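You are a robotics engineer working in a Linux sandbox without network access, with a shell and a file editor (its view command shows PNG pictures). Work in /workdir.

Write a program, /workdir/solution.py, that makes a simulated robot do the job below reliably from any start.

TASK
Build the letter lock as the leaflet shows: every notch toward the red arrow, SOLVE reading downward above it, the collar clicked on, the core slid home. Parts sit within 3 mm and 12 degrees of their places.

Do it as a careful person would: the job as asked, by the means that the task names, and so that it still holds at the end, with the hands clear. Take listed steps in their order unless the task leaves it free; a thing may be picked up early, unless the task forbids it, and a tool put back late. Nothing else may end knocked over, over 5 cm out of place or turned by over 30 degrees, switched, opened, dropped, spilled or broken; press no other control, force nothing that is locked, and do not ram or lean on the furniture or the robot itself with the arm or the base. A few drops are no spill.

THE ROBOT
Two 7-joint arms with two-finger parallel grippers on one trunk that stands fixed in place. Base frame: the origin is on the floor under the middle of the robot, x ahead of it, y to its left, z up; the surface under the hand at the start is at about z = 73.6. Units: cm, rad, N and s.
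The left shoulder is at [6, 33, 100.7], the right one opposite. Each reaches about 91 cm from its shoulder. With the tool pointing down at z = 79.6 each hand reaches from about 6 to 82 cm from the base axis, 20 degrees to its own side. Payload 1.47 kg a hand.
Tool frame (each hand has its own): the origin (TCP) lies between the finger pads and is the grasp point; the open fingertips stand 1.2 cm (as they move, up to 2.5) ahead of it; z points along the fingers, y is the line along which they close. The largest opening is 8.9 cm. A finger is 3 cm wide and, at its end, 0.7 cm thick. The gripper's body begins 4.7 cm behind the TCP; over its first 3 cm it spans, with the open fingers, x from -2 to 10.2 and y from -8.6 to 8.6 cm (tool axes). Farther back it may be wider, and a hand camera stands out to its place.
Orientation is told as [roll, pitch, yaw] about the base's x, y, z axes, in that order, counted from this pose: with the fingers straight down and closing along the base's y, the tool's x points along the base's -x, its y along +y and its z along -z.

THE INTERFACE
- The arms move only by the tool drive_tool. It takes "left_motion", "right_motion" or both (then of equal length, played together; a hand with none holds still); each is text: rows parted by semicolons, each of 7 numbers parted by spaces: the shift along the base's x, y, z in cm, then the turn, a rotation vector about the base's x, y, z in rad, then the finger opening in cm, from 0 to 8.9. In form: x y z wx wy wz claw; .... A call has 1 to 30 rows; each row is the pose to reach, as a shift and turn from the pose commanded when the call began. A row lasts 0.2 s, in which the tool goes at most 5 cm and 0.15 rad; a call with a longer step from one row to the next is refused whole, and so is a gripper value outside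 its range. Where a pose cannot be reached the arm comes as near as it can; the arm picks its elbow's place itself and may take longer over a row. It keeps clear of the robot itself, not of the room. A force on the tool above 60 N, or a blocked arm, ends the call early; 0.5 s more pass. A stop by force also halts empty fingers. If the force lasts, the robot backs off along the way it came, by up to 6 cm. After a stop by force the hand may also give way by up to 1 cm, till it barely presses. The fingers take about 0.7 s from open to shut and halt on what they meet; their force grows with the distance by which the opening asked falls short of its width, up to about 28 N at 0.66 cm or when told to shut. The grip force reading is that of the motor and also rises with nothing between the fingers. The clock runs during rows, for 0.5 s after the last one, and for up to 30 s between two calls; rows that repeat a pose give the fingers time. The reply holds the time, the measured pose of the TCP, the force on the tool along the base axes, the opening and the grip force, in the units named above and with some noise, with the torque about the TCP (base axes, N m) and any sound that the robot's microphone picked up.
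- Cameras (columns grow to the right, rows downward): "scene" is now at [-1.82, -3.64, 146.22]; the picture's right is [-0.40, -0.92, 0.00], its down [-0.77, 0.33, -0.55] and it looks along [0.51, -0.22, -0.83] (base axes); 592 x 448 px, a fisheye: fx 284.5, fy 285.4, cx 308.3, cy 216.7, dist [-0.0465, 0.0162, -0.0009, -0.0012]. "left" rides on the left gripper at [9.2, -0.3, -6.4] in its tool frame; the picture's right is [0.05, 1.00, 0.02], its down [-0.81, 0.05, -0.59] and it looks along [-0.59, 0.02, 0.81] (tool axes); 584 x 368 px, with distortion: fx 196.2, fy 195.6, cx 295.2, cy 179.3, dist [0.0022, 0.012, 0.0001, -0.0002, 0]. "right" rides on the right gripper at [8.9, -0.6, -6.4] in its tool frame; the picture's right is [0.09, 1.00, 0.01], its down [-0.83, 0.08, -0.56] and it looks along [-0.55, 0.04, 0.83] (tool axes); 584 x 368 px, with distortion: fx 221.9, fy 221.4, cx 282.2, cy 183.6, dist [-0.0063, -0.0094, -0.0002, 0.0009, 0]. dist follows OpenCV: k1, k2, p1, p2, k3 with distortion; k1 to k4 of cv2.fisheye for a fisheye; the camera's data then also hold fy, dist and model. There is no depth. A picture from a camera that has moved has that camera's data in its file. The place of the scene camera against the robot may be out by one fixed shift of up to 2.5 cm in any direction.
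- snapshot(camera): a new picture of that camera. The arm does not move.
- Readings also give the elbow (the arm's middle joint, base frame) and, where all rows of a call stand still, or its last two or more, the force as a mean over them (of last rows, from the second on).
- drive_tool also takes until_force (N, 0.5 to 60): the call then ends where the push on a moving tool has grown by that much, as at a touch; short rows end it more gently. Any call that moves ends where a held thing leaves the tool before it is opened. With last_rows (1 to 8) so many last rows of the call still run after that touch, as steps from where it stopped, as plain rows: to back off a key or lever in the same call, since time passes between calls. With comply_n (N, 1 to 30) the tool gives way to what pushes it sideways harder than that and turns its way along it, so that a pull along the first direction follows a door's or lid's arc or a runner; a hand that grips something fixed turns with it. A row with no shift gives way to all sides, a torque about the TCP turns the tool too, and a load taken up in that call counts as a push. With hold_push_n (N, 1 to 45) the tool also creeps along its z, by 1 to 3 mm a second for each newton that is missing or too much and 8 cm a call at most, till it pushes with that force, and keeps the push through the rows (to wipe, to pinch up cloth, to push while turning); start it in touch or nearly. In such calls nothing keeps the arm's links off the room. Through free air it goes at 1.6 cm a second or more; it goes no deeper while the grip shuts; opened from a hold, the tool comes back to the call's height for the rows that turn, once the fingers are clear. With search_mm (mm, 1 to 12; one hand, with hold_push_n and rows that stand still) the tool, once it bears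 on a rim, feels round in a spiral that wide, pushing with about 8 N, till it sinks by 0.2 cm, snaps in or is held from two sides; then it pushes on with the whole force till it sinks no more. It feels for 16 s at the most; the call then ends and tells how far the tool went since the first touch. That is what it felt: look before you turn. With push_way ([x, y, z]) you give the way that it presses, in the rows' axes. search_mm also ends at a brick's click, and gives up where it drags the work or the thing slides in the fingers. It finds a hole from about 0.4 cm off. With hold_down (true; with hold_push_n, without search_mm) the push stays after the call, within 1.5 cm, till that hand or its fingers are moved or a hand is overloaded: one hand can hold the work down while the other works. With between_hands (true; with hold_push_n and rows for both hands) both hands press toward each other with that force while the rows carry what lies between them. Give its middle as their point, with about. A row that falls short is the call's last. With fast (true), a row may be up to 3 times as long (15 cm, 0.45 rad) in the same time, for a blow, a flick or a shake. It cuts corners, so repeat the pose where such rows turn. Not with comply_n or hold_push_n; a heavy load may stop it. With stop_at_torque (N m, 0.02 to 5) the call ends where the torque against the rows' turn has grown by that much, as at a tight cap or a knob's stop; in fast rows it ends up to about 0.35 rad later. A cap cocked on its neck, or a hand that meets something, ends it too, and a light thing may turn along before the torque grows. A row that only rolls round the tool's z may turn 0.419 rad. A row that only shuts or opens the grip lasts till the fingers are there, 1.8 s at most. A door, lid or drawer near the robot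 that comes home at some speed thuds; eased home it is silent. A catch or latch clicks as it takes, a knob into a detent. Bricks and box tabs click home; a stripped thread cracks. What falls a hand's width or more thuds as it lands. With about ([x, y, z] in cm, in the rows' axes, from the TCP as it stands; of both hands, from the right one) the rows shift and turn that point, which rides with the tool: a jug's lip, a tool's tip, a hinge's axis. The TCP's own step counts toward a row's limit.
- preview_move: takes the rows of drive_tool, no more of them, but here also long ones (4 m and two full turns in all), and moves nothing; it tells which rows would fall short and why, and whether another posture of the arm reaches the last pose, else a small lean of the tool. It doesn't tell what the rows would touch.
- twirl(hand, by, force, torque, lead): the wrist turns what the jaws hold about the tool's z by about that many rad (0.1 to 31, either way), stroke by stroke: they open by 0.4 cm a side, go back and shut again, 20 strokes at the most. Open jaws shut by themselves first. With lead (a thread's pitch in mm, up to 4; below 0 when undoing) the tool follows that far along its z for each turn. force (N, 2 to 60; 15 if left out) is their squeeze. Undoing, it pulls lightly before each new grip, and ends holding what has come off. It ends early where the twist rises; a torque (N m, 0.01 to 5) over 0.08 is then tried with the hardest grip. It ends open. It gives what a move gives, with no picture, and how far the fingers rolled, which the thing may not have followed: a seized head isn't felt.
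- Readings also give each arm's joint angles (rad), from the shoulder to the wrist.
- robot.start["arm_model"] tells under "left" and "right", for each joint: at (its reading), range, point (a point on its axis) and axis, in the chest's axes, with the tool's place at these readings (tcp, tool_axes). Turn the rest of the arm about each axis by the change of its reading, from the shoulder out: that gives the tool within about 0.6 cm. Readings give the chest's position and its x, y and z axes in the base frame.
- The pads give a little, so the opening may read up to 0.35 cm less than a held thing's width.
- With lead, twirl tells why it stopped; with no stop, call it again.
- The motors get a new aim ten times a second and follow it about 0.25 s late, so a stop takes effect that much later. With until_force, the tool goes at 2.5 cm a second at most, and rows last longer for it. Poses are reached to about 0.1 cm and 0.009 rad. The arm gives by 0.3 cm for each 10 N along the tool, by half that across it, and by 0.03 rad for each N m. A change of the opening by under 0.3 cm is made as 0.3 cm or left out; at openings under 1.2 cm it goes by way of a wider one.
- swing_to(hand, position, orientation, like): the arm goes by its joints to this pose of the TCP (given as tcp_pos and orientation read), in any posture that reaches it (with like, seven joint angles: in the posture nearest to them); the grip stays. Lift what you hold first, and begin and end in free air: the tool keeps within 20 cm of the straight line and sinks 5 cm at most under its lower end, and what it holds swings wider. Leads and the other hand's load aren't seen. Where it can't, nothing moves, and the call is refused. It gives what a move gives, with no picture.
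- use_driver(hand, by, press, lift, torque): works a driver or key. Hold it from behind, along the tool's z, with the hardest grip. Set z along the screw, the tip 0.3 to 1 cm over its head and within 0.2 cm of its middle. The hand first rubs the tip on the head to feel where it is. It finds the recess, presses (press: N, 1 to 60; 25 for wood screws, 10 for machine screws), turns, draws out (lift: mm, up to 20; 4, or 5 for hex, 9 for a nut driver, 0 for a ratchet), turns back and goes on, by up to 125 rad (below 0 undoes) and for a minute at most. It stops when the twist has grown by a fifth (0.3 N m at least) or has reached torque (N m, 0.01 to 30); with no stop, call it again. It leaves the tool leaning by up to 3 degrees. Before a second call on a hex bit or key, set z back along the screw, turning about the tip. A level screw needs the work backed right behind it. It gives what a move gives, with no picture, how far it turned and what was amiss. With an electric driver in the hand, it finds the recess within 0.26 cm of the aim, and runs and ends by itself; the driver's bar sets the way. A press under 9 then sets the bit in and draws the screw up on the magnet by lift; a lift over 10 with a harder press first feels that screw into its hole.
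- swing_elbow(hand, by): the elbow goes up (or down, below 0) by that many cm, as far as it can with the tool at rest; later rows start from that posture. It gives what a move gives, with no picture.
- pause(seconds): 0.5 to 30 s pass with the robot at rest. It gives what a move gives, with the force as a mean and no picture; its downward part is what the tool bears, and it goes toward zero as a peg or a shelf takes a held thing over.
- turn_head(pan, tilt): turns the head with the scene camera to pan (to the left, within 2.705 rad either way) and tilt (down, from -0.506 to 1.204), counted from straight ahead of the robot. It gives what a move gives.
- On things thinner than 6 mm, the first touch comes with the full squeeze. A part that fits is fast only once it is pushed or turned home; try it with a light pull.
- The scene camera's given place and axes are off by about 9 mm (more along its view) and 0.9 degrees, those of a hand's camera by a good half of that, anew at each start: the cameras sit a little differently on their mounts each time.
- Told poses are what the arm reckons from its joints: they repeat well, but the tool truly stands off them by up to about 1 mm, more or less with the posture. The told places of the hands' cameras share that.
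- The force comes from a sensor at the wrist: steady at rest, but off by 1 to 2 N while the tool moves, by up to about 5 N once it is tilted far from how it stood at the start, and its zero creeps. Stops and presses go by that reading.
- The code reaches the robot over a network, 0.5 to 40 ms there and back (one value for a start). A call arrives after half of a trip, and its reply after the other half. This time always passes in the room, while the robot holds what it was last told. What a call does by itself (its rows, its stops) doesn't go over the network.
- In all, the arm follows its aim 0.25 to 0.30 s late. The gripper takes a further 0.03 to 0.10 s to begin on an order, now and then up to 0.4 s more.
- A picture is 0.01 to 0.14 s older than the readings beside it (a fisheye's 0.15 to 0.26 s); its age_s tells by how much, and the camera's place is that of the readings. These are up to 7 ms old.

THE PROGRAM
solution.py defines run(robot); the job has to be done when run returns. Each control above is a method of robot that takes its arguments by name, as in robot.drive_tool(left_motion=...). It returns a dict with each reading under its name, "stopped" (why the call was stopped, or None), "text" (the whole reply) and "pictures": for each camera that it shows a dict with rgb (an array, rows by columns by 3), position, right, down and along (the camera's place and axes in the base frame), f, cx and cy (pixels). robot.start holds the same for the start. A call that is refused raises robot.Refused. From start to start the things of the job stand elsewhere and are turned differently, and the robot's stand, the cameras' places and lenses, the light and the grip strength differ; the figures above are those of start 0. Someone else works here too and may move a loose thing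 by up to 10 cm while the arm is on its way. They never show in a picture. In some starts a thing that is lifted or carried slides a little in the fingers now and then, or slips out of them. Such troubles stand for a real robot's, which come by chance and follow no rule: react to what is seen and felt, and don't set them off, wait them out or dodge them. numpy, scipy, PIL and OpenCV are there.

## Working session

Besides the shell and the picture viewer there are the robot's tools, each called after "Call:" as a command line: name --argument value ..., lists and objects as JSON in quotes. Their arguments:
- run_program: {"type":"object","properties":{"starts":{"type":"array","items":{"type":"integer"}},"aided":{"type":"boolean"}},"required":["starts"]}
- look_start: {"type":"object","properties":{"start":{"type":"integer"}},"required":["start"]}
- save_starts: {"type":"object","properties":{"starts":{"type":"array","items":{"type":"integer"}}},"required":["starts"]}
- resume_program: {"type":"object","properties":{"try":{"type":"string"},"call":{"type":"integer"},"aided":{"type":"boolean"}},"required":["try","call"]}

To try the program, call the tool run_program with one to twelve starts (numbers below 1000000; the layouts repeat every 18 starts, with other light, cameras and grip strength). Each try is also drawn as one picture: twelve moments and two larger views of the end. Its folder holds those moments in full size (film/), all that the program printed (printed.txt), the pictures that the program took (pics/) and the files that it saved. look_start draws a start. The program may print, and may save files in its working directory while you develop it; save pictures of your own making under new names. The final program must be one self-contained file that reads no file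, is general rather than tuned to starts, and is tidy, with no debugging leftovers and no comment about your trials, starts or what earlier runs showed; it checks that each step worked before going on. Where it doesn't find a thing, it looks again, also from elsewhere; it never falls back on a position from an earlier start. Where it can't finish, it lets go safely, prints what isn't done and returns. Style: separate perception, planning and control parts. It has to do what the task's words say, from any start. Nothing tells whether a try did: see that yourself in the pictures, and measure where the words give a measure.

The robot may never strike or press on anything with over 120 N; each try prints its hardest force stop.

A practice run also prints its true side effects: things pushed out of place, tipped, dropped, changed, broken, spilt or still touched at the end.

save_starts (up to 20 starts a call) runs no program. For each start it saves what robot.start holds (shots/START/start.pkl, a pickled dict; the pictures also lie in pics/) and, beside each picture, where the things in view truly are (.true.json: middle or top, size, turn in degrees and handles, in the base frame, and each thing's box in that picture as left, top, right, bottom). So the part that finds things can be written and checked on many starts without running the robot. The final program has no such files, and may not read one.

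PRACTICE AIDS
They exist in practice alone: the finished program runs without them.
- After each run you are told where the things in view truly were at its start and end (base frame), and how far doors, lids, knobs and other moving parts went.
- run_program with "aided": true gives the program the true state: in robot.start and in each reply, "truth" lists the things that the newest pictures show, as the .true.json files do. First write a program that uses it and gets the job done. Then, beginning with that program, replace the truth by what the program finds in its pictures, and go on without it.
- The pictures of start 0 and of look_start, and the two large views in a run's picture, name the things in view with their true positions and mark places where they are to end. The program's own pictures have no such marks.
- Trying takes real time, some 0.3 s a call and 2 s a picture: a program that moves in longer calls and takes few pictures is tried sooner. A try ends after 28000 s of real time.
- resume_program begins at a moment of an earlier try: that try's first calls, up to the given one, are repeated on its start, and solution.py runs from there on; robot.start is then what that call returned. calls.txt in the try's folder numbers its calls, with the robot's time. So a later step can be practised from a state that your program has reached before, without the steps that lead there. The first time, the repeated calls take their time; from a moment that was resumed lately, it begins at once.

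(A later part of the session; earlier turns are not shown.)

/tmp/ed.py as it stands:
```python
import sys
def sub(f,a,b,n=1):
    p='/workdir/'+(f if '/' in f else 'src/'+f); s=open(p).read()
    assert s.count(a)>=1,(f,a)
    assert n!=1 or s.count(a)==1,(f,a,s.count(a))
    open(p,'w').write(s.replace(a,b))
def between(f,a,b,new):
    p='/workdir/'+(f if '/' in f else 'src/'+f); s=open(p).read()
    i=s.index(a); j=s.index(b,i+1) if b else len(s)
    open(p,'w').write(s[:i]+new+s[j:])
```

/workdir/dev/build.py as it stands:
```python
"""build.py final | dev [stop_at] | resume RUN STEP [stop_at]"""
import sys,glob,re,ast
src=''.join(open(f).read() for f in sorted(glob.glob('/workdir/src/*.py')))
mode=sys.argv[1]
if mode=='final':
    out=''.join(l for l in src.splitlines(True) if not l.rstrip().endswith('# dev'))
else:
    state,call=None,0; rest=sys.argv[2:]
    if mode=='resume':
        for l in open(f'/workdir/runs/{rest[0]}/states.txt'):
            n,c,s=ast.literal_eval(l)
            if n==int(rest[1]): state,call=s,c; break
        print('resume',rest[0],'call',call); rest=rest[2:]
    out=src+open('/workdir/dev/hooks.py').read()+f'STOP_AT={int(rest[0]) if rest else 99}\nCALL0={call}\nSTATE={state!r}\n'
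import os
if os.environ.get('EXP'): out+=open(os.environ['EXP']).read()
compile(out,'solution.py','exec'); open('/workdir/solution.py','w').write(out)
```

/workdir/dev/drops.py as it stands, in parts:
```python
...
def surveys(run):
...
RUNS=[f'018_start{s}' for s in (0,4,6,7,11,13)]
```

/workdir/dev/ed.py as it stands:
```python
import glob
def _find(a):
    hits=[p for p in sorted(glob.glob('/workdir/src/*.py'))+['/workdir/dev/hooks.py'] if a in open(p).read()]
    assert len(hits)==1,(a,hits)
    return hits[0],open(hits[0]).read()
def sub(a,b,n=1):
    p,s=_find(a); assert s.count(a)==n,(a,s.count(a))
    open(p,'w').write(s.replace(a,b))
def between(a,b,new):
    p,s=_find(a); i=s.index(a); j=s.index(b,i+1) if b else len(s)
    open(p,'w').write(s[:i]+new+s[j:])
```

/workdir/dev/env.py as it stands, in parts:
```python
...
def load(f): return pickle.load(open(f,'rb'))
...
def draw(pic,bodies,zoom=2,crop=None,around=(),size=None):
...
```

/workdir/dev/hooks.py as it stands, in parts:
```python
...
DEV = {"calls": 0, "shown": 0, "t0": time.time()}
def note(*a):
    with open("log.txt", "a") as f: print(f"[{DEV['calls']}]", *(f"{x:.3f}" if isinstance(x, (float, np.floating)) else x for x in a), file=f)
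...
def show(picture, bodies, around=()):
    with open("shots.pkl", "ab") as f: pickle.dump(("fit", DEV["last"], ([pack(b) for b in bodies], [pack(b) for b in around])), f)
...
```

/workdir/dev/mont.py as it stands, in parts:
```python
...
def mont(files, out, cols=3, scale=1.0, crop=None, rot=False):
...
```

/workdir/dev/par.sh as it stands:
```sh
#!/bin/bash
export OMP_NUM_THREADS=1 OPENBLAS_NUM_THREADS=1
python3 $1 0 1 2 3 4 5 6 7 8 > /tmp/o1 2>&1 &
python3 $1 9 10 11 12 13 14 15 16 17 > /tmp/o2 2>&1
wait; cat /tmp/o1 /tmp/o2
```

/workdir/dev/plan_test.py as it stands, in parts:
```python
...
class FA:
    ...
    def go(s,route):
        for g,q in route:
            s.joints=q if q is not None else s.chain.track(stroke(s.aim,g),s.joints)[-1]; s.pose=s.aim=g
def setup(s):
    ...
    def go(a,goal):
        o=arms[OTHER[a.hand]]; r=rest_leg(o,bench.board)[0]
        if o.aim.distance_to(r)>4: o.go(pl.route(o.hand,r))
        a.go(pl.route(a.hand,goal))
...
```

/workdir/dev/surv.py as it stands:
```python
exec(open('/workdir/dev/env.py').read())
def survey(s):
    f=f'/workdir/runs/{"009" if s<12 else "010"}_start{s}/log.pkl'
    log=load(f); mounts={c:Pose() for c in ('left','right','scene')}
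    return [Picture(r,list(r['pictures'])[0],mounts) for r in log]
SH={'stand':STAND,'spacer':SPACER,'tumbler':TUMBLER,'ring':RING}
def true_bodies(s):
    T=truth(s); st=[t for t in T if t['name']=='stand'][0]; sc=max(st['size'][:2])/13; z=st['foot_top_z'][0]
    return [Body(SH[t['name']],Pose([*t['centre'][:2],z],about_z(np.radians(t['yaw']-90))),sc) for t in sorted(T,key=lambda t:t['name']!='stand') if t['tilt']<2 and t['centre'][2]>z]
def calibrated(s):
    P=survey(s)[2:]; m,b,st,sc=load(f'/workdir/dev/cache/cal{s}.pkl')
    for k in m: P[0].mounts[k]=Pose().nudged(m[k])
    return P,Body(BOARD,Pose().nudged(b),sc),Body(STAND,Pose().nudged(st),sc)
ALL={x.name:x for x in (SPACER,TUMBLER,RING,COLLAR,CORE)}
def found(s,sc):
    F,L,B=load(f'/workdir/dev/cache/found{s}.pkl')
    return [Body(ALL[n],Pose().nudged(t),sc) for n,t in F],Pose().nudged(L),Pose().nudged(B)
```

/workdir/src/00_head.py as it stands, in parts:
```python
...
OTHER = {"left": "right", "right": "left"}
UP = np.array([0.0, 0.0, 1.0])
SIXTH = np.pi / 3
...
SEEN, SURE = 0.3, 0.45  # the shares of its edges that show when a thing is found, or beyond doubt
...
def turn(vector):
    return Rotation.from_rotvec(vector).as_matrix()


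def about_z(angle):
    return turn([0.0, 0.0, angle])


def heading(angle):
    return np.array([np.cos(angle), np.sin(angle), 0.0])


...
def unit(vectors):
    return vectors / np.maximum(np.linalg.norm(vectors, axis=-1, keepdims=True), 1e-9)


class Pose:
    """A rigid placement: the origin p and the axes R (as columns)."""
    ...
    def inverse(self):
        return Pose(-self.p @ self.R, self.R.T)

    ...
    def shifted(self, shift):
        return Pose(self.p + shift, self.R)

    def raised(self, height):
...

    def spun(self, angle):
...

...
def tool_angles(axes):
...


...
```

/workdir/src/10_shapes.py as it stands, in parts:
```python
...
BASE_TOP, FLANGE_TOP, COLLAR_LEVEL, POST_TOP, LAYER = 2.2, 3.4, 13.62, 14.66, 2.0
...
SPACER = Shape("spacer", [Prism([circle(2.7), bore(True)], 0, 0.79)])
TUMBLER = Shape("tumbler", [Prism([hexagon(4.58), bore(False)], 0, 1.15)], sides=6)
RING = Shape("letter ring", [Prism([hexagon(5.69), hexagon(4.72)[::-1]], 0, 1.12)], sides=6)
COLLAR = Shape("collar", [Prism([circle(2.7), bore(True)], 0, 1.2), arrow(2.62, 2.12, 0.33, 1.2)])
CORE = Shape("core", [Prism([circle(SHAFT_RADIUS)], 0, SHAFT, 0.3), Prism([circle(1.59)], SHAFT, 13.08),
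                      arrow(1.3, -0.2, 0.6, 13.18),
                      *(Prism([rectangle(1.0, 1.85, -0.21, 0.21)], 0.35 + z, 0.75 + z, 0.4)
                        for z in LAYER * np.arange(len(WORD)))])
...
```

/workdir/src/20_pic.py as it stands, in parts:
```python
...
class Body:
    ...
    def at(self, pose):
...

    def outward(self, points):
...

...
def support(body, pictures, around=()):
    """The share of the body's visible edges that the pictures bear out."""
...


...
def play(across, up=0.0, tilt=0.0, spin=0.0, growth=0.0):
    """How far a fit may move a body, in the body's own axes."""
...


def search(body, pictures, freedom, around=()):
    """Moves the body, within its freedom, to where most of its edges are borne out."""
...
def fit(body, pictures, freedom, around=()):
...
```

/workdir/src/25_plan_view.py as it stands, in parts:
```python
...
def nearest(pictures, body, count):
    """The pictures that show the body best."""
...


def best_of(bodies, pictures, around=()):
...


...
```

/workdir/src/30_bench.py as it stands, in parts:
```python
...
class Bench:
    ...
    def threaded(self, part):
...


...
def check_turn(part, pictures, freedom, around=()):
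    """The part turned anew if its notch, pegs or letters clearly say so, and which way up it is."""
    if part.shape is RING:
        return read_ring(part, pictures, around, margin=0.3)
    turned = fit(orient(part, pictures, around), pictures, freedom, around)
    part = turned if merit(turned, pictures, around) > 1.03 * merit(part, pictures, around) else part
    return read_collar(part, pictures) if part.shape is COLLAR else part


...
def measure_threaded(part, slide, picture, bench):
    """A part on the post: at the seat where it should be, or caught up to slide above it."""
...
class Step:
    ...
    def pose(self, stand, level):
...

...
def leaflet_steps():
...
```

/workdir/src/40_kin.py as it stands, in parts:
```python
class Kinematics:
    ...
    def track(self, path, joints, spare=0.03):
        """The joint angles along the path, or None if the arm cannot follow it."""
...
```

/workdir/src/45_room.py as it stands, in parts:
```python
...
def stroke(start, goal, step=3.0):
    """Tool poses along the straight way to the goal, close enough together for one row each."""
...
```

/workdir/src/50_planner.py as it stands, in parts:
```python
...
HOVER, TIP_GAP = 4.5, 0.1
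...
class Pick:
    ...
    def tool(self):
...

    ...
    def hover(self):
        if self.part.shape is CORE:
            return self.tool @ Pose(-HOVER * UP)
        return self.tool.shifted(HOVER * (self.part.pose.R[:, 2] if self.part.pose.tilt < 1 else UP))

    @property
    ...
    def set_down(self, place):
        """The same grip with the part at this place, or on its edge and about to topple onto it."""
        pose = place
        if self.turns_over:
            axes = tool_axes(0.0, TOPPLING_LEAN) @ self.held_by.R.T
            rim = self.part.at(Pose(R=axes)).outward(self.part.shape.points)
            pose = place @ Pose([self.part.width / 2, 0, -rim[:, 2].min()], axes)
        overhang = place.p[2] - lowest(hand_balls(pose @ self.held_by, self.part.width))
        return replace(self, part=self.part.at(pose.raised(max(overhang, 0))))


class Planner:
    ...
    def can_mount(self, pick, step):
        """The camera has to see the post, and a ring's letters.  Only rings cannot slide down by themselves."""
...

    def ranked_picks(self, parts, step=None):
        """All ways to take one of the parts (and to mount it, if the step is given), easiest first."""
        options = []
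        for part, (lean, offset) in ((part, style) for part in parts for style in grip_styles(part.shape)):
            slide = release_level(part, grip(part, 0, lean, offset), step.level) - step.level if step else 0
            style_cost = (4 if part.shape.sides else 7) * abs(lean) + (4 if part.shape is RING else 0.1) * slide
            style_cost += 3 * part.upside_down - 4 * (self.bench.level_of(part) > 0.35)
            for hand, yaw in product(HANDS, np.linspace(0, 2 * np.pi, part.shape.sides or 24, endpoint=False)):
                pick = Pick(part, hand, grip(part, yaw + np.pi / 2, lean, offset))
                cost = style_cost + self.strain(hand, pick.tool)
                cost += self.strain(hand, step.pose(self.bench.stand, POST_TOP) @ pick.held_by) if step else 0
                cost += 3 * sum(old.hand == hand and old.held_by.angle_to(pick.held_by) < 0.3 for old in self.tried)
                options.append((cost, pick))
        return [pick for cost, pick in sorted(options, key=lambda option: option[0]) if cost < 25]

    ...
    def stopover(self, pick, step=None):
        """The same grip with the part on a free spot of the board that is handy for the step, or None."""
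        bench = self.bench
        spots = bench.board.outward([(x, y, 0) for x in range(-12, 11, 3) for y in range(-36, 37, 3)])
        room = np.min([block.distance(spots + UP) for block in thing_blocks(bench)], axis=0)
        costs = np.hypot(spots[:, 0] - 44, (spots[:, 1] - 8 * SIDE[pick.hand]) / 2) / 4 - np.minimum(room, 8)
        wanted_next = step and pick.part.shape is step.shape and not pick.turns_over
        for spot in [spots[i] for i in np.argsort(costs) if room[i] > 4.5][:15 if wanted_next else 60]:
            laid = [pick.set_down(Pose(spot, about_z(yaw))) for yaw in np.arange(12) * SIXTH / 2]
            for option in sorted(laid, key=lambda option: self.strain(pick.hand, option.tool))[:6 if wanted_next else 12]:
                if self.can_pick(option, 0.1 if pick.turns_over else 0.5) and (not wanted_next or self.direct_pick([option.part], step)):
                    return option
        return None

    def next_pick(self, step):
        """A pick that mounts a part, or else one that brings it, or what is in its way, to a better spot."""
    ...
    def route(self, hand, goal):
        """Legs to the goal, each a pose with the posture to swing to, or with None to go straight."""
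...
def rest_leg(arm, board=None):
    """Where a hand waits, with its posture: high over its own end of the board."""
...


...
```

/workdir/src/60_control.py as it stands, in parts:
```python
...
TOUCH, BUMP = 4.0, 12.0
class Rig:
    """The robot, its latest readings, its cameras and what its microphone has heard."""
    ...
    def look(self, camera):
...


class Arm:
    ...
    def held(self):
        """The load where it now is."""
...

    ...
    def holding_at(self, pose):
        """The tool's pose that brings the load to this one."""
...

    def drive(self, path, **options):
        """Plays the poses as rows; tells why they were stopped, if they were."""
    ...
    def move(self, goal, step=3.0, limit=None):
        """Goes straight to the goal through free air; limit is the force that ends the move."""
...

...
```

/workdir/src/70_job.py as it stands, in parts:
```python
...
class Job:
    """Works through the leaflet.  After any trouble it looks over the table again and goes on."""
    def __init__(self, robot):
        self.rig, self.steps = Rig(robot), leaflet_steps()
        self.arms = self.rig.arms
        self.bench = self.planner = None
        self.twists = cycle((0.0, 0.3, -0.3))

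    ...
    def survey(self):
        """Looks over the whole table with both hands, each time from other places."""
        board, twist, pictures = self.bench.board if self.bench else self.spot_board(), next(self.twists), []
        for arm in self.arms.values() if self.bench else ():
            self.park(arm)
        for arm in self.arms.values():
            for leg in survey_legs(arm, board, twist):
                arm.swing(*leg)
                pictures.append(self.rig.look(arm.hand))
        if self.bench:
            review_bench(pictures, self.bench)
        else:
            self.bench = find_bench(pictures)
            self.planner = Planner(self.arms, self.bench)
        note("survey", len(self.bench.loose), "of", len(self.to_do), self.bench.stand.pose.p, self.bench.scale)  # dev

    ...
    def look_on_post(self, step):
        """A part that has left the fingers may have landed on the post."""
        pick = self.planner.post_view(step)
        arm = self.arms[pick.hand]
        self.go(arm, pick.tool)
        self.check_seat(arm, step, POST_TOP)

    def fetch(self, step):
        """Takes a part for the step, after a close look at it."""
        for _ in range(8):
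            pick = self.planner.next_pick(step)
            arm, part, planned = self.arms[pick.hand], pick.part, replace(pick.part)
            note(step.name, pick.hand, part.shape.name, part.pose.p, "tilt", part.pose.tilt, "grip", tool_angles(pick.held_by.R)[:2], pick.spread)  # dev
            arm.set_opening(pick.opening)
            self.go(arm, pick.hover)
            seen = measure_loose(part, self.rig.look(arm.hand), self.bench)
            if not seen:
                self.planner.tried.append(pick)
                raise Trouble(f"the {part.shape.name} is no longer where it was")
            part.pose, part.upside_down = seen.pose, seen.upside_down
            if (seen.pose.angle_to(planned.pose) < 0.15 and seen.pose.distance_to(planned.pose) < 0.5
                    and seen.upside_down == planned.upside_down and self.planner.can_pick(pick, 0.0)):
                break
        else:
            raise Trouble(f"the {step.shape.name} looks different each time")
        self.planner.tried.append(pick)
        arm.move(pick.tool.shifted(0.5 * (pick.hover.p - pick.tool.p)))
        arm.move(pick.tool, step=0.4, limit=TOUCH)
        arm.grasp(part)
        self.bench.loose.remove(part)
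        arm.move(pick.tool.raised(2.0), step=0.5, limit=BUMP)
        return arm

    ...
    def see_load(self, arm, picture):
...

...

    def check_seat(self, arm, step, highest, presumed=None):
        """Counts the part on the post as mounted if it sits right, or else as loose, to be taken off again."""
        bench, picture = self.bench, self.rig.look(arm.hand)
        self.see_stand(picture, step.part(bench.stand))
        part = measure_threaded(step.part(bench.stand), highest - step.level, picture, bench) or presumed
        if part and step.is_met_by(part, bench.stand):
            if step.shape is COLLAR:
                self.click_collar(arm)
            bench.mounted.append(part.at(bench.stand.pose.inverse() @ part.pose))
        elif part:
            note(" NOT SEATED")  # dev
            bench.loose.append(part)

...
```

```bash
cd /workdir && SZ=440 python3 dev/shots.py 022_start7 521fn 963fn && cp /tmp/a.png /tmp/b1.png && grep -n "" runs/018_start13/log.txt | tail -5 | cut -c1-200; grep TRUTH runs/022_start7/log.txt | tail -12
```

```text
96:[363] TROUBLE-DROP core [ 54.645  11.751 107.847]
97:[364] SOUND thud
98:[364] TRUTH letter ring [49.5  1.3 76.3] 144.000 180
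99:[407]   stand [52.046 12.457] [ 0.015 -0.008] 0.007 0.518
100:[407] survey 14 of 17 [52.046 12.457 75.777] 0.986
[63] TRUTH letter ring [37.2  1.1 77.1] 35.000 165
[88] TRUTH letter ring [36.   0.9 77.4] 43.000 159
[198] TRUTH spacer ring [ 55.9 -16.3  79.4] -2.000 0
[226] TRUTH brass tumbler [ 56.  -16.3  80.4] -4.000 0
[290] TRUTH spacer ring [ 56.  -16.3  81.3] -3.000 0
[318] TRUTH brass tumbler [ 55.9 -16.3  82.3] -1.000 0
[1109] TRUTH letter ring [ 56.7 -16.8  87.8] -121.000 65
[1109] TRUTH letter ring [ 56.7 -16.5  89.9] -165.000 5
[1121] TRUTH letter ring [51.4 -1.9 76.4] -146.000 0
```

View /tmp/b1.png

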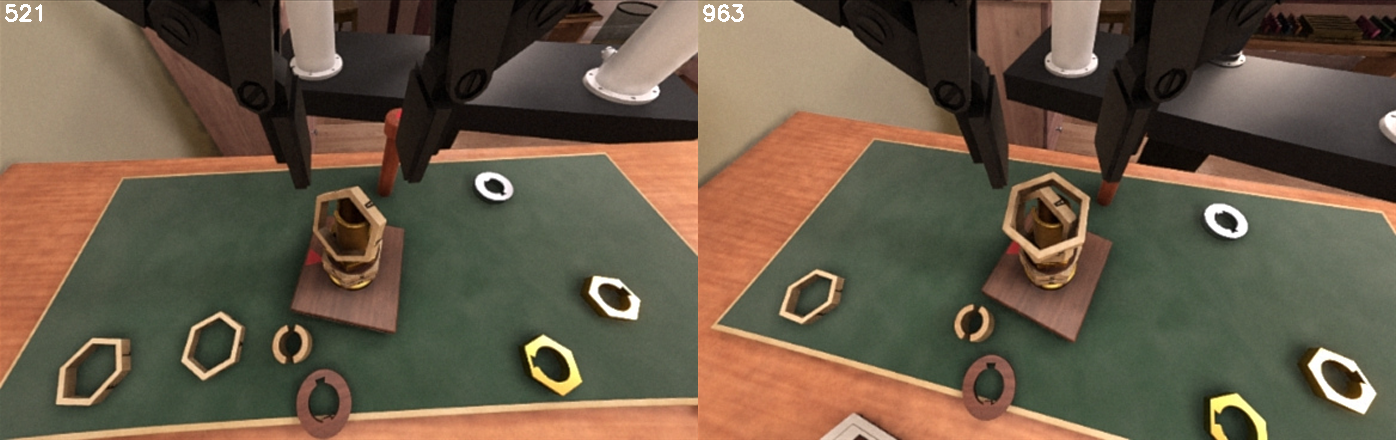

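```bash
cd /workdir && cat > /tmp/t.py <<'EOF'
exec(open('/workdir/dev/drops.py').read())
for run in RUNS+['022_start7','022_start9','022_start10','022_start12','017_start5','017_start9']:
  try:
    for c,P,b,T in surveys(run):
        for t in T:
            d=np.array(t['centre'])-b.stand.top
            if np.hypot(*d[:2])<4 and t['tilt']>3 and t['tilt']<177 and d[2]>-12: print(run,c,len(P),len(b.mounted),t['name'],d,b.stand.pose.R.T@d,t['tilt'],t['yaw'])
  except Exception as e: print(run,e)
EOF
python3 /tmp/t.py; grep -c "NOT SEATED" runs/0*/log.txt | grep -v ":0"; for r in runs/019* runs/020* runs/021* runs/015* runs/016*; do grep -H -B4 -A3 "not between" $r/log.txt | cut -c1-200; done | head -70
```

```text
018_start13 407 14 0 tumbler [ 0.154  1.143 -1.028] [-0.286 -1.117 -1.028] 59 -37.0
022_start7 564 14 8 letter ring [ 0.462 -0.539 -1.686] [ 0.523  0.48  -1.686] 60 -130.0
022_start7 671 14 8 letter ring [ 0.56  -0.555 -1.886] [ 0.537  0.576 -1.886] 61 -126.0
022_start7 788 14 8 letter ring [ 0.568 -0.552 -1.886] [ 0.533  0.586 -1.886] 61 -123.0
022_start7 902 14 8 letter ring [ 0.586 -0.528 -1.886] [ 0.51   0.602 -1.886] 61 -120.0
022_start7 1006 14 8 letter ring [ 0.679 -0.531 -1.886] [ 0.508  0.695 -1.886] 62 -115.0
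022_start7 1006 14 8 letter ring [ 0.579 -0.131 -0.086] [ 0.112  0.583 -0.086] 12 -165.0
022_start7 1102 14 8 letter ring [ 0.66  -0.57  -1.886] [ 0.547  0.679 -1.886] 62 -115.0
022_start7 1102 14 8 letter ring [ 0.56  -0.17  -0.086] [ 0.151  0.565 -0.086] 12 -165.0
runs/022_start7/log.txt:3
runs/019_start22/log.txt-[71]   placed [ 0.028  0.022 -0.009 -0.     0.002  0.01 ] 0.531 0.531
runs/019_start22/log.txt-[71] tumbler 1 left tumbler [53.397 31.796 75.408] tilt 0.000 grip [ 2.618 -0.   ] 1.300
runs/019_start22/log.txt-[77]   seen [-0.024 -0.014  0.017  0.    -0.    -0.   ] 0.702
runs/019_start22/log.txt-[80]   gap -0.744 force [-0.2 -0.1  0.1] grip 0.100
runs/019_start22/log.txt:[81] TROUBLE tumbler 1 the tumbler is not between the fingers
runs/019_start22/log.txt-[125]   stand [31.716 -1.973] [-0.019  0.024] -0.003 0.502
runs/019_start22/log.txt-[125] survey 16 of 16 [31.716 -1.973 75.408] 0.946
runs/019_start22/log.txt-[125] tumbler 1 left tumbler [57.213 21.959 75.417] tilt 0.000 grip [-2.618 -0.   ] 1.300
runs/015_start14/log.txt-[51]   seen [-0.004 -0.012  0.017 -0.    -0.001 -0.005] 0.694
runs/015_start14/log.txt-[52] TRUTH spacer ring [56.6 11.2 76.6] 17.000 0
runs/015_start14/log.txt-[53] TRUTH spacer ring [57.3  5.  76.6] 19.000 0
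runs/015_start14/log.txt-[54]   gap -0.694 force [-0.4  0.5  2.8] grip 0.100
runs/015_start14/log.txt:[55] TROUBLE spacer 1 the spacer is not between the fingers
runs/015_start14/log.txt-[99]   stand [0.021 0.03  0.012] 0.002 0.541
runs/015_start14/log.txt-[99] survey 17 of 17 [43.23  -3.319 76.268] 0.981
runs/015_start14/log.txt-[99] spacer 1 left spacer [43.627 15.637 76.278] tilt 0.000 grip [-2.356 -0.   ] 1.300
runs/015_start8/log.txt-[166]   clarity 0.513 0.000
runs/015_start8/log.txt-[166]   seen [-0.028 -0.032  0.033  0.002  0.    -0.004] 0.669
runs/015_start8/log.txt-[169]   gap 0.024 force [-0.1  0.3 -0.1] grip 16.800
runs/015_start8/log.txt-[173] TRUTH letter ring [ 76.8 -12.   75.2] -128.000 180
runs/015_start8/log.txt:[173] TROUBLE ring E the letter ring is not between the fingers
runs/015_start8/log.txt-[213]   stand [-0.006 -0.005  0.028] -0.001 0.571
runs/015_start8/log.txt-[213] survey 15 of 15 [62.982 -9.485 74.681] 0.987
runs/015_start8/log.txt-[213] ring E right letter ring [ 67.482 -36.198  74.665] tilt 0.001 grip [-0.524 -0.75 ] 1.300grep: runs/020_start21/log.txt: No such file or directory
grep: runs/021_start21/log.txt: No such file or directory
```

```bash
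cd /workdir && python3 - <<'EOF'
exec(open('dev/ed.py').read())
between('def measure_threaded','# =====','''def measure_threaded(part, slide, pictures, bench):
    """A part on the post: at the seat where it should be, caught up to slide above it, or askew."""
    around, freedom = bench.lock_top, play(0.1, 0.15, 0.02, 0.12)
    guesses = [part.pose.raised(height) for height in np.arange(0.4, slide + 0.3, 0.4)]
    guesses += [part.pose.spun(spin) for spin in (-0.4, -0.2, 0.2, 0.4) if part.shape.sides]
    seen = fit(part, pictures, freedom, around)
    rivals = [seen, *(fit(part.at(pose), pictures, freedom, around) for pose in guesses)]
    if support(seen, pictures, around) < SURE:
        rivals.append(fit_askew(part, pictures, bench))
    rival = best_of(rivals, pictures, around)
    note("  placed", (part.pose.inverse() @ seen.pose).twist, support(seen, pictures, around), support(rival, pictures, around), (part.pose.inverse() @ rival.pose).twist)  # dev
    if support(rival, pictures, around) > support(seen, pictures, around) + 0.08:
        seen = check_turn(rival, pictures, freedom, around)
    show(pictures[0], [seen, *around])  # dev
    return seen if support(seen, pictures, around) > SEEN else None


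def fit_askew(part, pictures, bench):
    """Fits a part that has been dropped onto the post: it lies aslant on its seat or the top, or hangs there."""
    around, freedom, top = bench.lock_top, play(0.4, 0.4, 0.15, 0.15), bench.stand.top
    rests = [(part.top, 0.3, 0.0), (top + 0.4 * UP, 0.15, 0.8), (top, 0.55, 1.2), (top, 1.05, 1.8)]
    guesses = [(Pose(pivot, about_z(way) @ turn([0, tilt, 0])) @ Pose([slid, 0, -part.height / 2])).spun(spin)
               for (pivot, tilt, slid), way in product(rests, np.arange(8) * np.pi / 4)
               for spin in (np.arange(3) * SIXTH / 3 if part.shape.sides else [0])]
    best = best_of([search(part.at(pose), pictures, freedom, around) for pose in guesses], pictures, around)
    return fit(best, pictures, freedom, around)


''')
EOF
cat > dev/hang_test.py <<'EOF'
exec(open('/workdir/dev/drops.py').read())
steps=leaflet_steps(); ims=[]
for run,sh in (('018_start13',1),('022_start7',8)):
    for c,P,b,T in surveys(run):
        H=[t for t in T if np.linalg.norm(np.array(t['centre'])-b.stand.top)<3]
        if not H and c!=430 or len(H)>1: continue
        part=steps[sh].part(b.stand)
        for n in (1,3):
            t0=time.time(); V=nearest(P,part.at(Pose(b.stand.top)),n)
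            x=measure_threaded(part,POST_TOP-steps[sh].level,V,b)
            print(run,c,n,'%.1fs'%(time.time()-t0),x and (x.pose.outward(x.height/2*UP)-(H[0]['centre'] if H else 0),round(np.degrees(x.pose.tilt)),H and H[0]['tilt'],round(support(x,V,b.lock_top),2),x.upside_down))
            if x and n==3: ims.append(draw(V[0],[x],crop=replace(x,scale=1.3),around=b.lock_top,size=350)); pickle.dump(((x.shape.name,x.pose.twist,x.scale),),open(f'/workdir/dev/cache/hang_{run}_{c}.pkl','wb'))
mont(ims,'/tmp/a.png',5)
EOF
python3 dev/hang_test.py
```

```text
018_start13 407 1 1.6s (array([-0.026, -0.041, -0.074]), 59, 59, np.float64(0.52), False)
018_start13 407 3 3.6s (array([-0.023, -0.019, -0.012]), 59, 59, np.float64(0.52), False)
022_start7 201 1 1.8s None
022_start7 201 3 3.8s None
022_start7 293 1 2.0s (array([ 0.813,  0.692, -0.694]), 20, 1, np.float64(0.36), False)
022_start7 293 3 3.9s None
022_start7 348 1 1.9s (array([ 0.624,  0.332, -0.661]), 20, 0, np.float64(0.59), False)
022_start7 348 3 3.7s None
022_start7 376 1 1.7s (array([ 0.615,  0.701, -0.784]), 20, 1, np.float64(0.59), False)
022_start7 376 3 3.7s None
022_start7 459 1 1.2s (array([-1.005,  0.185, -1.112]), 15, 1, np.float64(0.39), False)
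022_start7 459 3 3.4s None
022_start7 564 1 1.7s (array([0.058, 0.055, 0.241]), 60, 60, np.float64(0.63), False)
022_start7 564 3 3.7s (array([-0.026,  0.023,  0.064]), 59, 60, np.float64(0.52), False)
022_start7 671 1 1.8s (array([0.047, 0.057, 0.297]), 61, 61, np.float64(0.64), False)
022_start7 671 3 3.6s (array([-0.045, -0.008,  0.1  ]), 60, 61, np.float64(0.51), False)
022_start7 788 1 1.9s (array([0.037, 0.043, 0.275]), 61, 61, np.float64(0.64), False)
022_start7 788 3 3.9s (array([-0.017,  0.007,  0.176]), 61, 61, np.float64(0.55), False)
022_start7 902 1 1.8s (array([0.061, 0.044, 0.288]), 62, 61, np.float64(0.63), False)
022_start7 902 3 3.8s (array([-0.001,  0.003,  0.17 ]), 61, 61, np.float64(0.55), False)
```

```bash
cd /workdir && cat dev/plan_test.py && python3 - <<'EOF'
exec(open('dev/ed.py').read())
sub('''        return self.tool.shifted(HOVER * (self.part.pose.R[:, 2] if self.part.pose.tilt < 1 else UP))
''','''        closing = self.tool.R[:, 1]
        way = self.part.pose.R[:, 2] if self.part.pose.tilt < 0.7 else unit(UP - closing[2] * closing)
        return self.tool.shifted(HOVER * way)
''')
sub('''        note("survey", len''','''        self.overview = pictures
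        note("survey", len''')
sub('''        self.bench = self.planner = None
''','''        self.bench = self.planner = self.overview = None
''')
sub('''        self.check_seat(arm, step, POST_TOP)
''','''        self.check_seat(arm, step, POST_TOP, nearest(self.overview, pick.part.at(Pose(self.bench.stand.top)), 2))
''')
sub('def check_seat(self, arm, step, highest, presumed=None):','def check_seat(self, arm, step, highest, other_views=(), presumed=None):')
sub('highest - step.level, picture, bench)','highest - step.level, [picture, *other_views], bench)')
sub('''        arm.move(pick.tool.raised(2.0), step=0.5, limit=BUMP)
''','''        on_post = self.bench.stand.top[2] - part.outward(part.shape.points)[:, 2].min() if self.bench.threaded(part) else 0
        arm.move(pick.tool.raised(2.0 + on_post), step=0.5, limit=BUMP)
        self.see_load(arm, self.rig.look(arm.hand))
''')
EOF
cat > dev/hang_plan.py <<'EOF'
exec(open('/workdir/dev/drops.py').read())
steps=leaflet_steps(); rng=np.random.default_rng(1)
class R: pass
for s in map(int,sys.argv[1:]):
    r=R(); r.start=load(f'/workdir/shots/{s}/start.pkl'); rig=Rig(r)
    st=load(f'/workdir/dev/cache/bench{s}.pkl') if os.path.exists(f'/workdir/dev/cache/bench{s}.pkl') else None
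    print(type(st)); break
EOF
python3 dev/hang_plan.py 0; ls dev/cache | head -80 | tr '\n' ' '
```

```text
exec(open('/workdir/dev/surv.py').read())
class FA:
    def __init__(s,start,h,b):
        s.hand=h; s.load=None; s.chain=Kinematics(start,h); s.aim,s.joints=rest_leg(s,b); s.pose=s.aim; s.gap=7
    def go(s,route):
        for g,q in route:
            s.joints=q if q is not None else s.chain.track(stroke(s.aim,g),s.joints)[-1]; s.pose=s.aim=g
def setup(s):
    P,b,st=calibrated(s); F,L,B=found(s,b.scale); T=truth(s)
    for i,x in enumerate(F):
        if x.shape is RING:
            t=min(T,key=lambda t:np.linalg.norm(t['centre']-x.pose.p)); F[i]=x.at(x.pose.spun(np.radians(t['yaw']-90)-x.pose.yaw))
    D=sorted([x for x in F if x.shape in(SPACER,COLLAR)],key=lambda x:greyness(x,P,b))
    for x in D: x.shape=COLLAR if x is D[-1] else SPACER
    if os.environ.get('FLIP'):
        for x in [D[-1],*[x for x in F if x.shape is RING][:2]]: x.upside_down=True
    bench=Bench(b,st,L,B,F); start=load(f'/workdir/shots/{s}/start.pkl'); arms={h:FA(start,h,b) for h in HANDS}
    return bench,arms,Planner(arms,bench)
def simulate(bench,arms,pl):
    out=[]; st=bench.stand
    def go(a,goal):
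        o=arms[OTHER[a.hand]]; r=rest_leg(o,bench.board)[0]
        if o.aim.distance_to(r)>4: o.go(pl.route(o.hand,r))
        a.go(pl.route(a.hand,goal))
    for step in leaflet_steps():
        for k in range(6):
            try:
                pk=pl.next_pick(step); a=arms[pk.hand]; o='%s%d'%(pk.hand[0],round(10*tool_angles(pk.held_by.R)[1]))+{1.3:'',1.0:"'",.6:'"'}[pk.spread]; a.gap=pk.opening
                go(a,pk.hover); a.go([(pk.tool,None),(pk.tool.raised(2),None)]); bench.loose.remove(pk.part); a.load=pk.part.at(pk.held_by.inverse()); a.gap=pk.part.width
                if pk.part.shape is step.shape and pl.can_mount(pk,step):
                    go(a,step.pose(st,ABOVE_POST)@pk.held_by); a.load=None; out.append(o); break
                sp=pl.stopover(pk,step); go(a,sp.tool.raised(HOVER)); a.load=None; bench.loose.append(sp.part if not sp.turns_over else Body(sp.part.shape,Pose([*(sp.part.pose.p-3*heading(tool_angles(sp.tool.R)[0]))[:2],bench.board.pose.p[2]],about_z(1.0)),bench.scale)); o+='FLIP%d'%(10*tool_angles(sp.tool.R)[0]) if sp.turns_over else ''; out.append(o+'(%s->%s)'%(pk.part.shape.name,sp.part.pose.p[:2].round()))
            except Trouble as e:
                out.append('!!%s %s %s'%(step.name,e,[x.pose.p.round() for x in bench.lying(step.shape)]))
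                for a in arms.values(): a.load=None
                if 'reached' in str(e): bench.loose.remove(bench.lying(step.shape)[0])
                break
        bench.mounted.append(step.part(st).at(st.pose.inverse()@step.pose(st,step.level)))
    return out
if sys.argv[0].endswith('plan_test.py'):
  for s in map(int,sys.argv[1:]):
    t0=time.time(); print(s,*simulate(*setup(s)),'%.0fs'%(time.time()-t0))
<class 'NoneType'>
cal0.pkl cal1.pkl cal10.pkl cal11.pkl cal12.pkl cal13.pkl cal14.pkl cal15.pkl cal16.pkl cal17.pkl cal2.pkl cal3.pkl cal4.pkl cal5.pkl cal6.pkl cal7.pkl cal8.pkl cal9.pkl found0.pkl found1.pkl found10.pkl found11.pkl found12.pkl found13.pkl found14.pkl found15.pkl found16.pkl found17.pkl found2.pkl found3.pkl found4.pkl found5.pkl found6.pkl found7.pkl found8.pkl found9.pkl hang_018_start13_407.pkl hang_022_start7_564.pkl hang_022_start7_671.pkl hang_022_start7_788.pkl hang_022_start7_902.pkl letters.pkl 
```

```bash
cd /workdir && python3 - <<'EOF'
exec(open('dev/ed.py').read())
sub('''        self.see_load(arm, self.rig.look(arm.hand))
        return arm''','''        if part.shape is RING:
            self.see_load(arm, self.rig.look(arm.hand))
        return arm''')
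EOF
cat > dev/hang_plan.py <<'EOF'
exec(open('/workdir/dev/plan_test.py').read())
steps=leaflet_steps()
for s in map(int,sys.argv[1:]):
    rng=np.random.default_rng(s); out=[]
    bench,arms,pl=setup(s); st=bench.stand; L0=list(bench.loose)
    for k,tilt,slid in ((2,1.06,2.0),(8,1.06,2.0),(4,1.03,1.5),(3,1.0,1.5),(14,0.15,0.8),(2,0.3,None),(8,0.3,None),(5,0.0,None)):
        step=steps[k]; bench.loose=list(L0); bench.mounted=[x.part(st).at(st.pose.inverse()@x.pose(st,x.level)) for x in steps[:k]]
        part=step.part(st); piv=st.top+(0.3*UP) if slid else part.top+0.5*UP
        part=part.at((Pose(piv,about_z(rng.uniform(0,7))@turn([0,tilt,0]))@Pose([slid or 0,0,-part.height/2])).spun(rng.integers(6)*SIXTH+rng.normal()*0.2)); bench.loose.append(part)
        for a in arms.values(): a.load=None; a.aim,a.joints=rest_leg(a,bench.board); a.pose=a.aim
        try:
            pk=pl.next_pick(step); a=arms[pk.hand]; a.gap=pk.opening
            o='%s%d/%d'%(pk.hand[0],round(10*tool_angles(pk.held_by.R)[1]),round(10*np.arccos(-pk.tool.R[2,2])))+('' if pk.part is part else '!OTHER')+('m' if pl.can_mount(pk,step) else '')
            a.go(pl.route(a.hand,pk.hover)); up=2+st.top[2]-part.outward(part.shape.points)[:,2].min()
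            if not a.chain.track(stroke(a.aim,pk.tool)+stroke(pk.tool,pk.tool.raised(up)),a.joints): o+='!LIFT'
            else:
                a.go([(pk.tool,None),(pk.tool.raised(up),None)]); bench.loose.remove(pk.part); a.load=pk.part.at(pk.held_by.inverse()); a.gap=pk.part.width
                sp=pl.stopover(pk,step); pl.route(a.hand,sp.tool.raised(HOVER))
            out.append(o+('' if bench.threaded(part) else '!NT'))
        except Trouble as e: out.append('!!%d %s'%(k,e))
    print(s,*out)
EOF
time bash dev/par.sh dev/hang_plan.py
```

```text
0 r5/7m r0/11m r0/10m r0/10m r0/1m!NT r5/8m r0/3m r5/5m
1 l5/7m l0/11m l0/10m l0/10m l0/1m!NT r-2/5 l0/3m l5/5m
2 l5/6m l0/11m r0/10m l0/10m l0/1m!NT l5/8m r0/3m r5/5m
3 l5/7m r0/11m r0/10m r0/10m r0/1m!NT l5/8m r0/3m r5/5m
4 l5/5m l0/11m r0/10m r0/10m r0/1m!NT r5/8m r0/3m l5/5m
5 r5/6m r0/11m r0/10m r-5/5m r0/1m!NT r5/8m r0/3m r5/5m
6 r5/5m r0/11m r0/10m r0/10m l0/1m!NT l5/8m r0/3m l5/5m
7 r5/7m r0/11m r-5/8m r0/10m r0/1m!NT l-3/5 r0/3m r5/5m
8 l5/10m r-3/10m r0/10m l-5/8 r-2/3m!NT l-5/7 r0/3m r5/5m
9 r5/5m r0/11m l0/10m l0/10m r0/1m!NT r5/8m r0/3m r5/5m
10 l-5/7 l0/11m l0/10m l0/10m r0/1m!NT r5/8m l0/3m l5/5m
11 l5/6m l5/12m l2/8m l0/10m l0/1m!NT l5/8m l0/3m l5/5m
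12 r5/7m r0/11m r0/10m r0/10m r0/1m!NT r5/8m r0/3m r5/5m
13 l-8/4 l0/11m l-3/8m l-5/5m l0/1m!NT r-5/7 l0/3m l5/5m
14 r5/5m r0/11m l0/10m l0/10m r0/1m!NT r5/8m l0/3m l5/5m
15 r5/5m r2/8m l0/10m r0/10m r0/1m!NT r5/8m r0/3m r5/5m
16 l5/6m r0/11m l0/10m l0/10m l0/1m!NT r5/8m l0/3m r5/5m
17 r-8/4 r-2/9m r0/10m r0/10m r-3/3m!NT l-4/7 r-3/1 r5/5m
real	1m13.256s
user	2m15.749s
sys	0m0.407s
```

```bash
cd /workdir && python3 - <<'EOF'
exec(open('dev/ed.py').read())
sub('pose = place @ Pose([self.part.width / 2, 0,','pose = place @ Pose([-0.55 * self.part.width, 0,')
sub('''        spots = bench.board.outward([(x, y, 0) for x in range(-12, 11, 3) for y in range(-36, 37, 3)])
''','''        depth, length = (6, 30) if pick.turns_over else (12, 36)
        spots = bench.board.outward([(x, y, 0) for x in range(-depth, min(depth + 1, 10), 3) for y in range(-length, length + 1, 3)])
''')
sub('3 * part.upside_down','8 * part.upside_down')
sub('if cost < 25]','if cost < 25 + 5 * pick.part.upside_down]')
EOF
cat > dev/exp_post.py <<'EOF'
# experiment: let go of parts above the post now and then
RNG=np.random.default_rng(); _carry=Job.carry_out; DEV["drop"]=0.0
def carry(self,step):
    DEV["drop"]={RING:0.6,TUMBLER:0.3,SPACER:0.25,COLLAR:0.4,CORE:0.3}[step.shape]
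    return _carry(self,step)
Job.carry_out=carry
_sight=Job.sight
def sight(self,arm,step):
    if RNG.random()<DEV["drop"]:
        DEV["drop"]=0; off=RNG.uniform(0.2,2.2)*heading(RNG.uniform(0,7)); sp=RNG.normal()*0.25
        arm.move(arm.holding_at(arm.held.pose.shifted(off).spun(sp)))
        note("TROUBLE-DROP",arm.load.shape.name,off,sp)
        arm.opening=min(arm.gap+1.0,8.9); arm.drive([arm.aim]*2)
    DEV["drop"]=0
    return _sight(self,arm,step)
Job.sight=sight
EOF
time FLIP=1 bash dev/par.sh dev/plan_test.py | cut -c1-420; cp -r src bak/023; EXP=dev/exp_post.py python3 dev/build.py dev
```

```text
0 r0 r0 r5 r0 r0 r5 r0 r0 r0 r0 l0 r5FLIP26(letter ring->[47. -9.]) r0 l0 l-2 r5FLIP26(letter ring->[47. -9.]) r0 r5FLIP26(collar->[47. -8.]) r0 r0 13s
1 l0 l0 r5 l0 l0 l5 l0 l0 r0 l0 l0 r5FLIP-15(letter ring->[45. -6.]) l0 l2 l2 r5FLIP-15(letter ring->[45. -6.]) r0 r5FLIP-15(collar->[45. -6.]) l0 l0 15s
2 l0 l0 l5 r0 l0 r5 r0 l0 r0 l0 l0 r5FLIP26(letter ring->[ 48. -16.]) r0 l5 l0 r5FLIP26(letter ring->[ 48. -16.]) r0 l5FLIP-26(collar->[54. 18.]) l0 r0 15s
3 r0 l0 r5 r0 l0 r5 l0 l0 r0 l0 r2 r5FLIP-10(letter ring->[46. 12.]) l0 r2 l2 r5FLIP-10(letter ring->[ 40. -16.]) r0 r5FLIP-10(collar->[ 40. -16.]) r0 r0 18s
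4 l0 l0 r5 l0 l0 r5 l0 l0 r0 l0 l0 r5FLIP-15(letter ring->[47. -0.]) l0 r2 l5 r5FLIP-15(letter ring->[47. -0.]) l0 l5FLIP15(collar->[45.  6.]) l0 l0 17s
5 r0 r0 r5 r0 r0 r5 r0 r0 r0 r0 r0 r5FLIP26(letter ring->[50. -5.]) r0 r0 l-2 r5FLIP26(letter ring->[50. -5.]) r0 r5FLIP26(collar->[50. -5.]) r0 r0 15s
6 l0 l0 r5 l0 l0 l5 l0 l0 r0 l0 r0 r5FLIP-10(letter ring->[ 43. -16.]) r0 l2 l2 r5FLIP-15(letter ring->[ 44. -10.]) r0 r5FLIP-15(collar->[ 44. -10.]) r0 l0 16s
7 r0 r0 r5 r0 r0 r5 r0 r0 r0 r0 r0 r5FLIP31(letter ring->[47.  4.]) r0 l-2 r0 r5FLIP31(letter ring->[47.  4.]) r0 r5FLIP26(collar->[47. -2.]) r0 r0 14s
8 r0 r0 r5 r2 l-3 r5FLIP31(letter ring->[55.  2.]) r5 r0 r-4 r-3 l-2 r-5 r-2 l-2 l-5(tumbler->[44.  9.]) r0 r5FLIP31(letter ring->[55.  2.]) r0 r5FLIP31(collar->[55.  2.]) r0 r0 18s
9 l0 l0 r5 l0 l0 r5 r0 l0 r0 l0 l0 r5FLIP-10(letter ring->[ 41. -15.]) l0 l-5 l0 r5FLIP-15(letter ring->[ 43. -15.]) r0 r0(core->[ 43. -18.]) r5FLIP20(collar->[55. -7.]) r0 r0 16s
10 l0 l0 r5 l0 l0 r5 l0 l0 r0 l0 l0 r5FLIP20(letter ring->[ 50. -28.]) r0 l0 l0 r5FLIP26(letter ring->[ 50. -16.]) r0 r5FLIP26(collar->[ 50. -16.]) r0 l0 14s
11 l0 l0 r5 l0 l0 l5 l0 l0 r0 r0 l0 r5FLIP-15(letter ring->[44. -4.]) l2 r0 l2 r5FLIP-15(letter ring->[44. -4.]) r2 l5FLIP15(collar->[46. 19.]) l0' l0 18s
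12 r0 r0 r5 r0 r0 r5 r0 r0 r0 l0 l0 r5FLIP26(letter ring->[49. -5.]) r0 l0 r0 r5FLIP26(letter ring->[49. -5.]) r0 r5FLIP26(collar->[49. -2.]) r0 r0 17s
13 l0 l0 l5 l0 l0 l5 l0 l0 r0 l0 l0 r5FLIP-15(letter ring->[48. -3.]) l0 r0 l0 r5FLIP-15(letter ring->[48. -3.]) l0 l5FLIP31(collar->[51. -3.]) l0 l0 16s
14 l0 l0 r5 l0 l0 r5 r0 r0 r0 l0 l0 r5FLIP-15(letter ring->[ 46. -14.]) r5FLIP20(letter ring->[ 47. -26.]) r0 l-8 l-3 r5' l5FLIP-26(collar->[54. 13.]) l0 r0 16s
15 r0 r0 r5 l0 l0 r5 r0 l0 r0 l0 l0 r5FLIP31(letter ring->[51.  7.]) l0 r0 l0 r5FLIP31(letter ring->[51.  7.]) l0 r5FLIP31(collar->[51.  7.]) l0 l-13(core->[45.  9.]) r0 17s
16 l0 l0 r5 r0 l0 r5 l0 l0 r0 l-2 l0 r5FLIP-15(letter ring->[ 44. -12.]) l0 l5 l-5 r5FLIP-15(letter ring->[ 44. -12.]) l0 l5FLIP15(collar->[45. 14.]) l0 r0 17s
17 r0 l-3 r5 r0 l-3 r5 r0 l0 r0 r0 l-3 r5FLIP31(letter ring->[51. -1.]) r0 l0 l0 r5FLIP31(letter ring->[51. -1.]) r0 r5FLIP31(collar->[51. -1.]) r0 r0 17s
real	2m30.139s
user	4m48.847s
sys	0m0.303s
```

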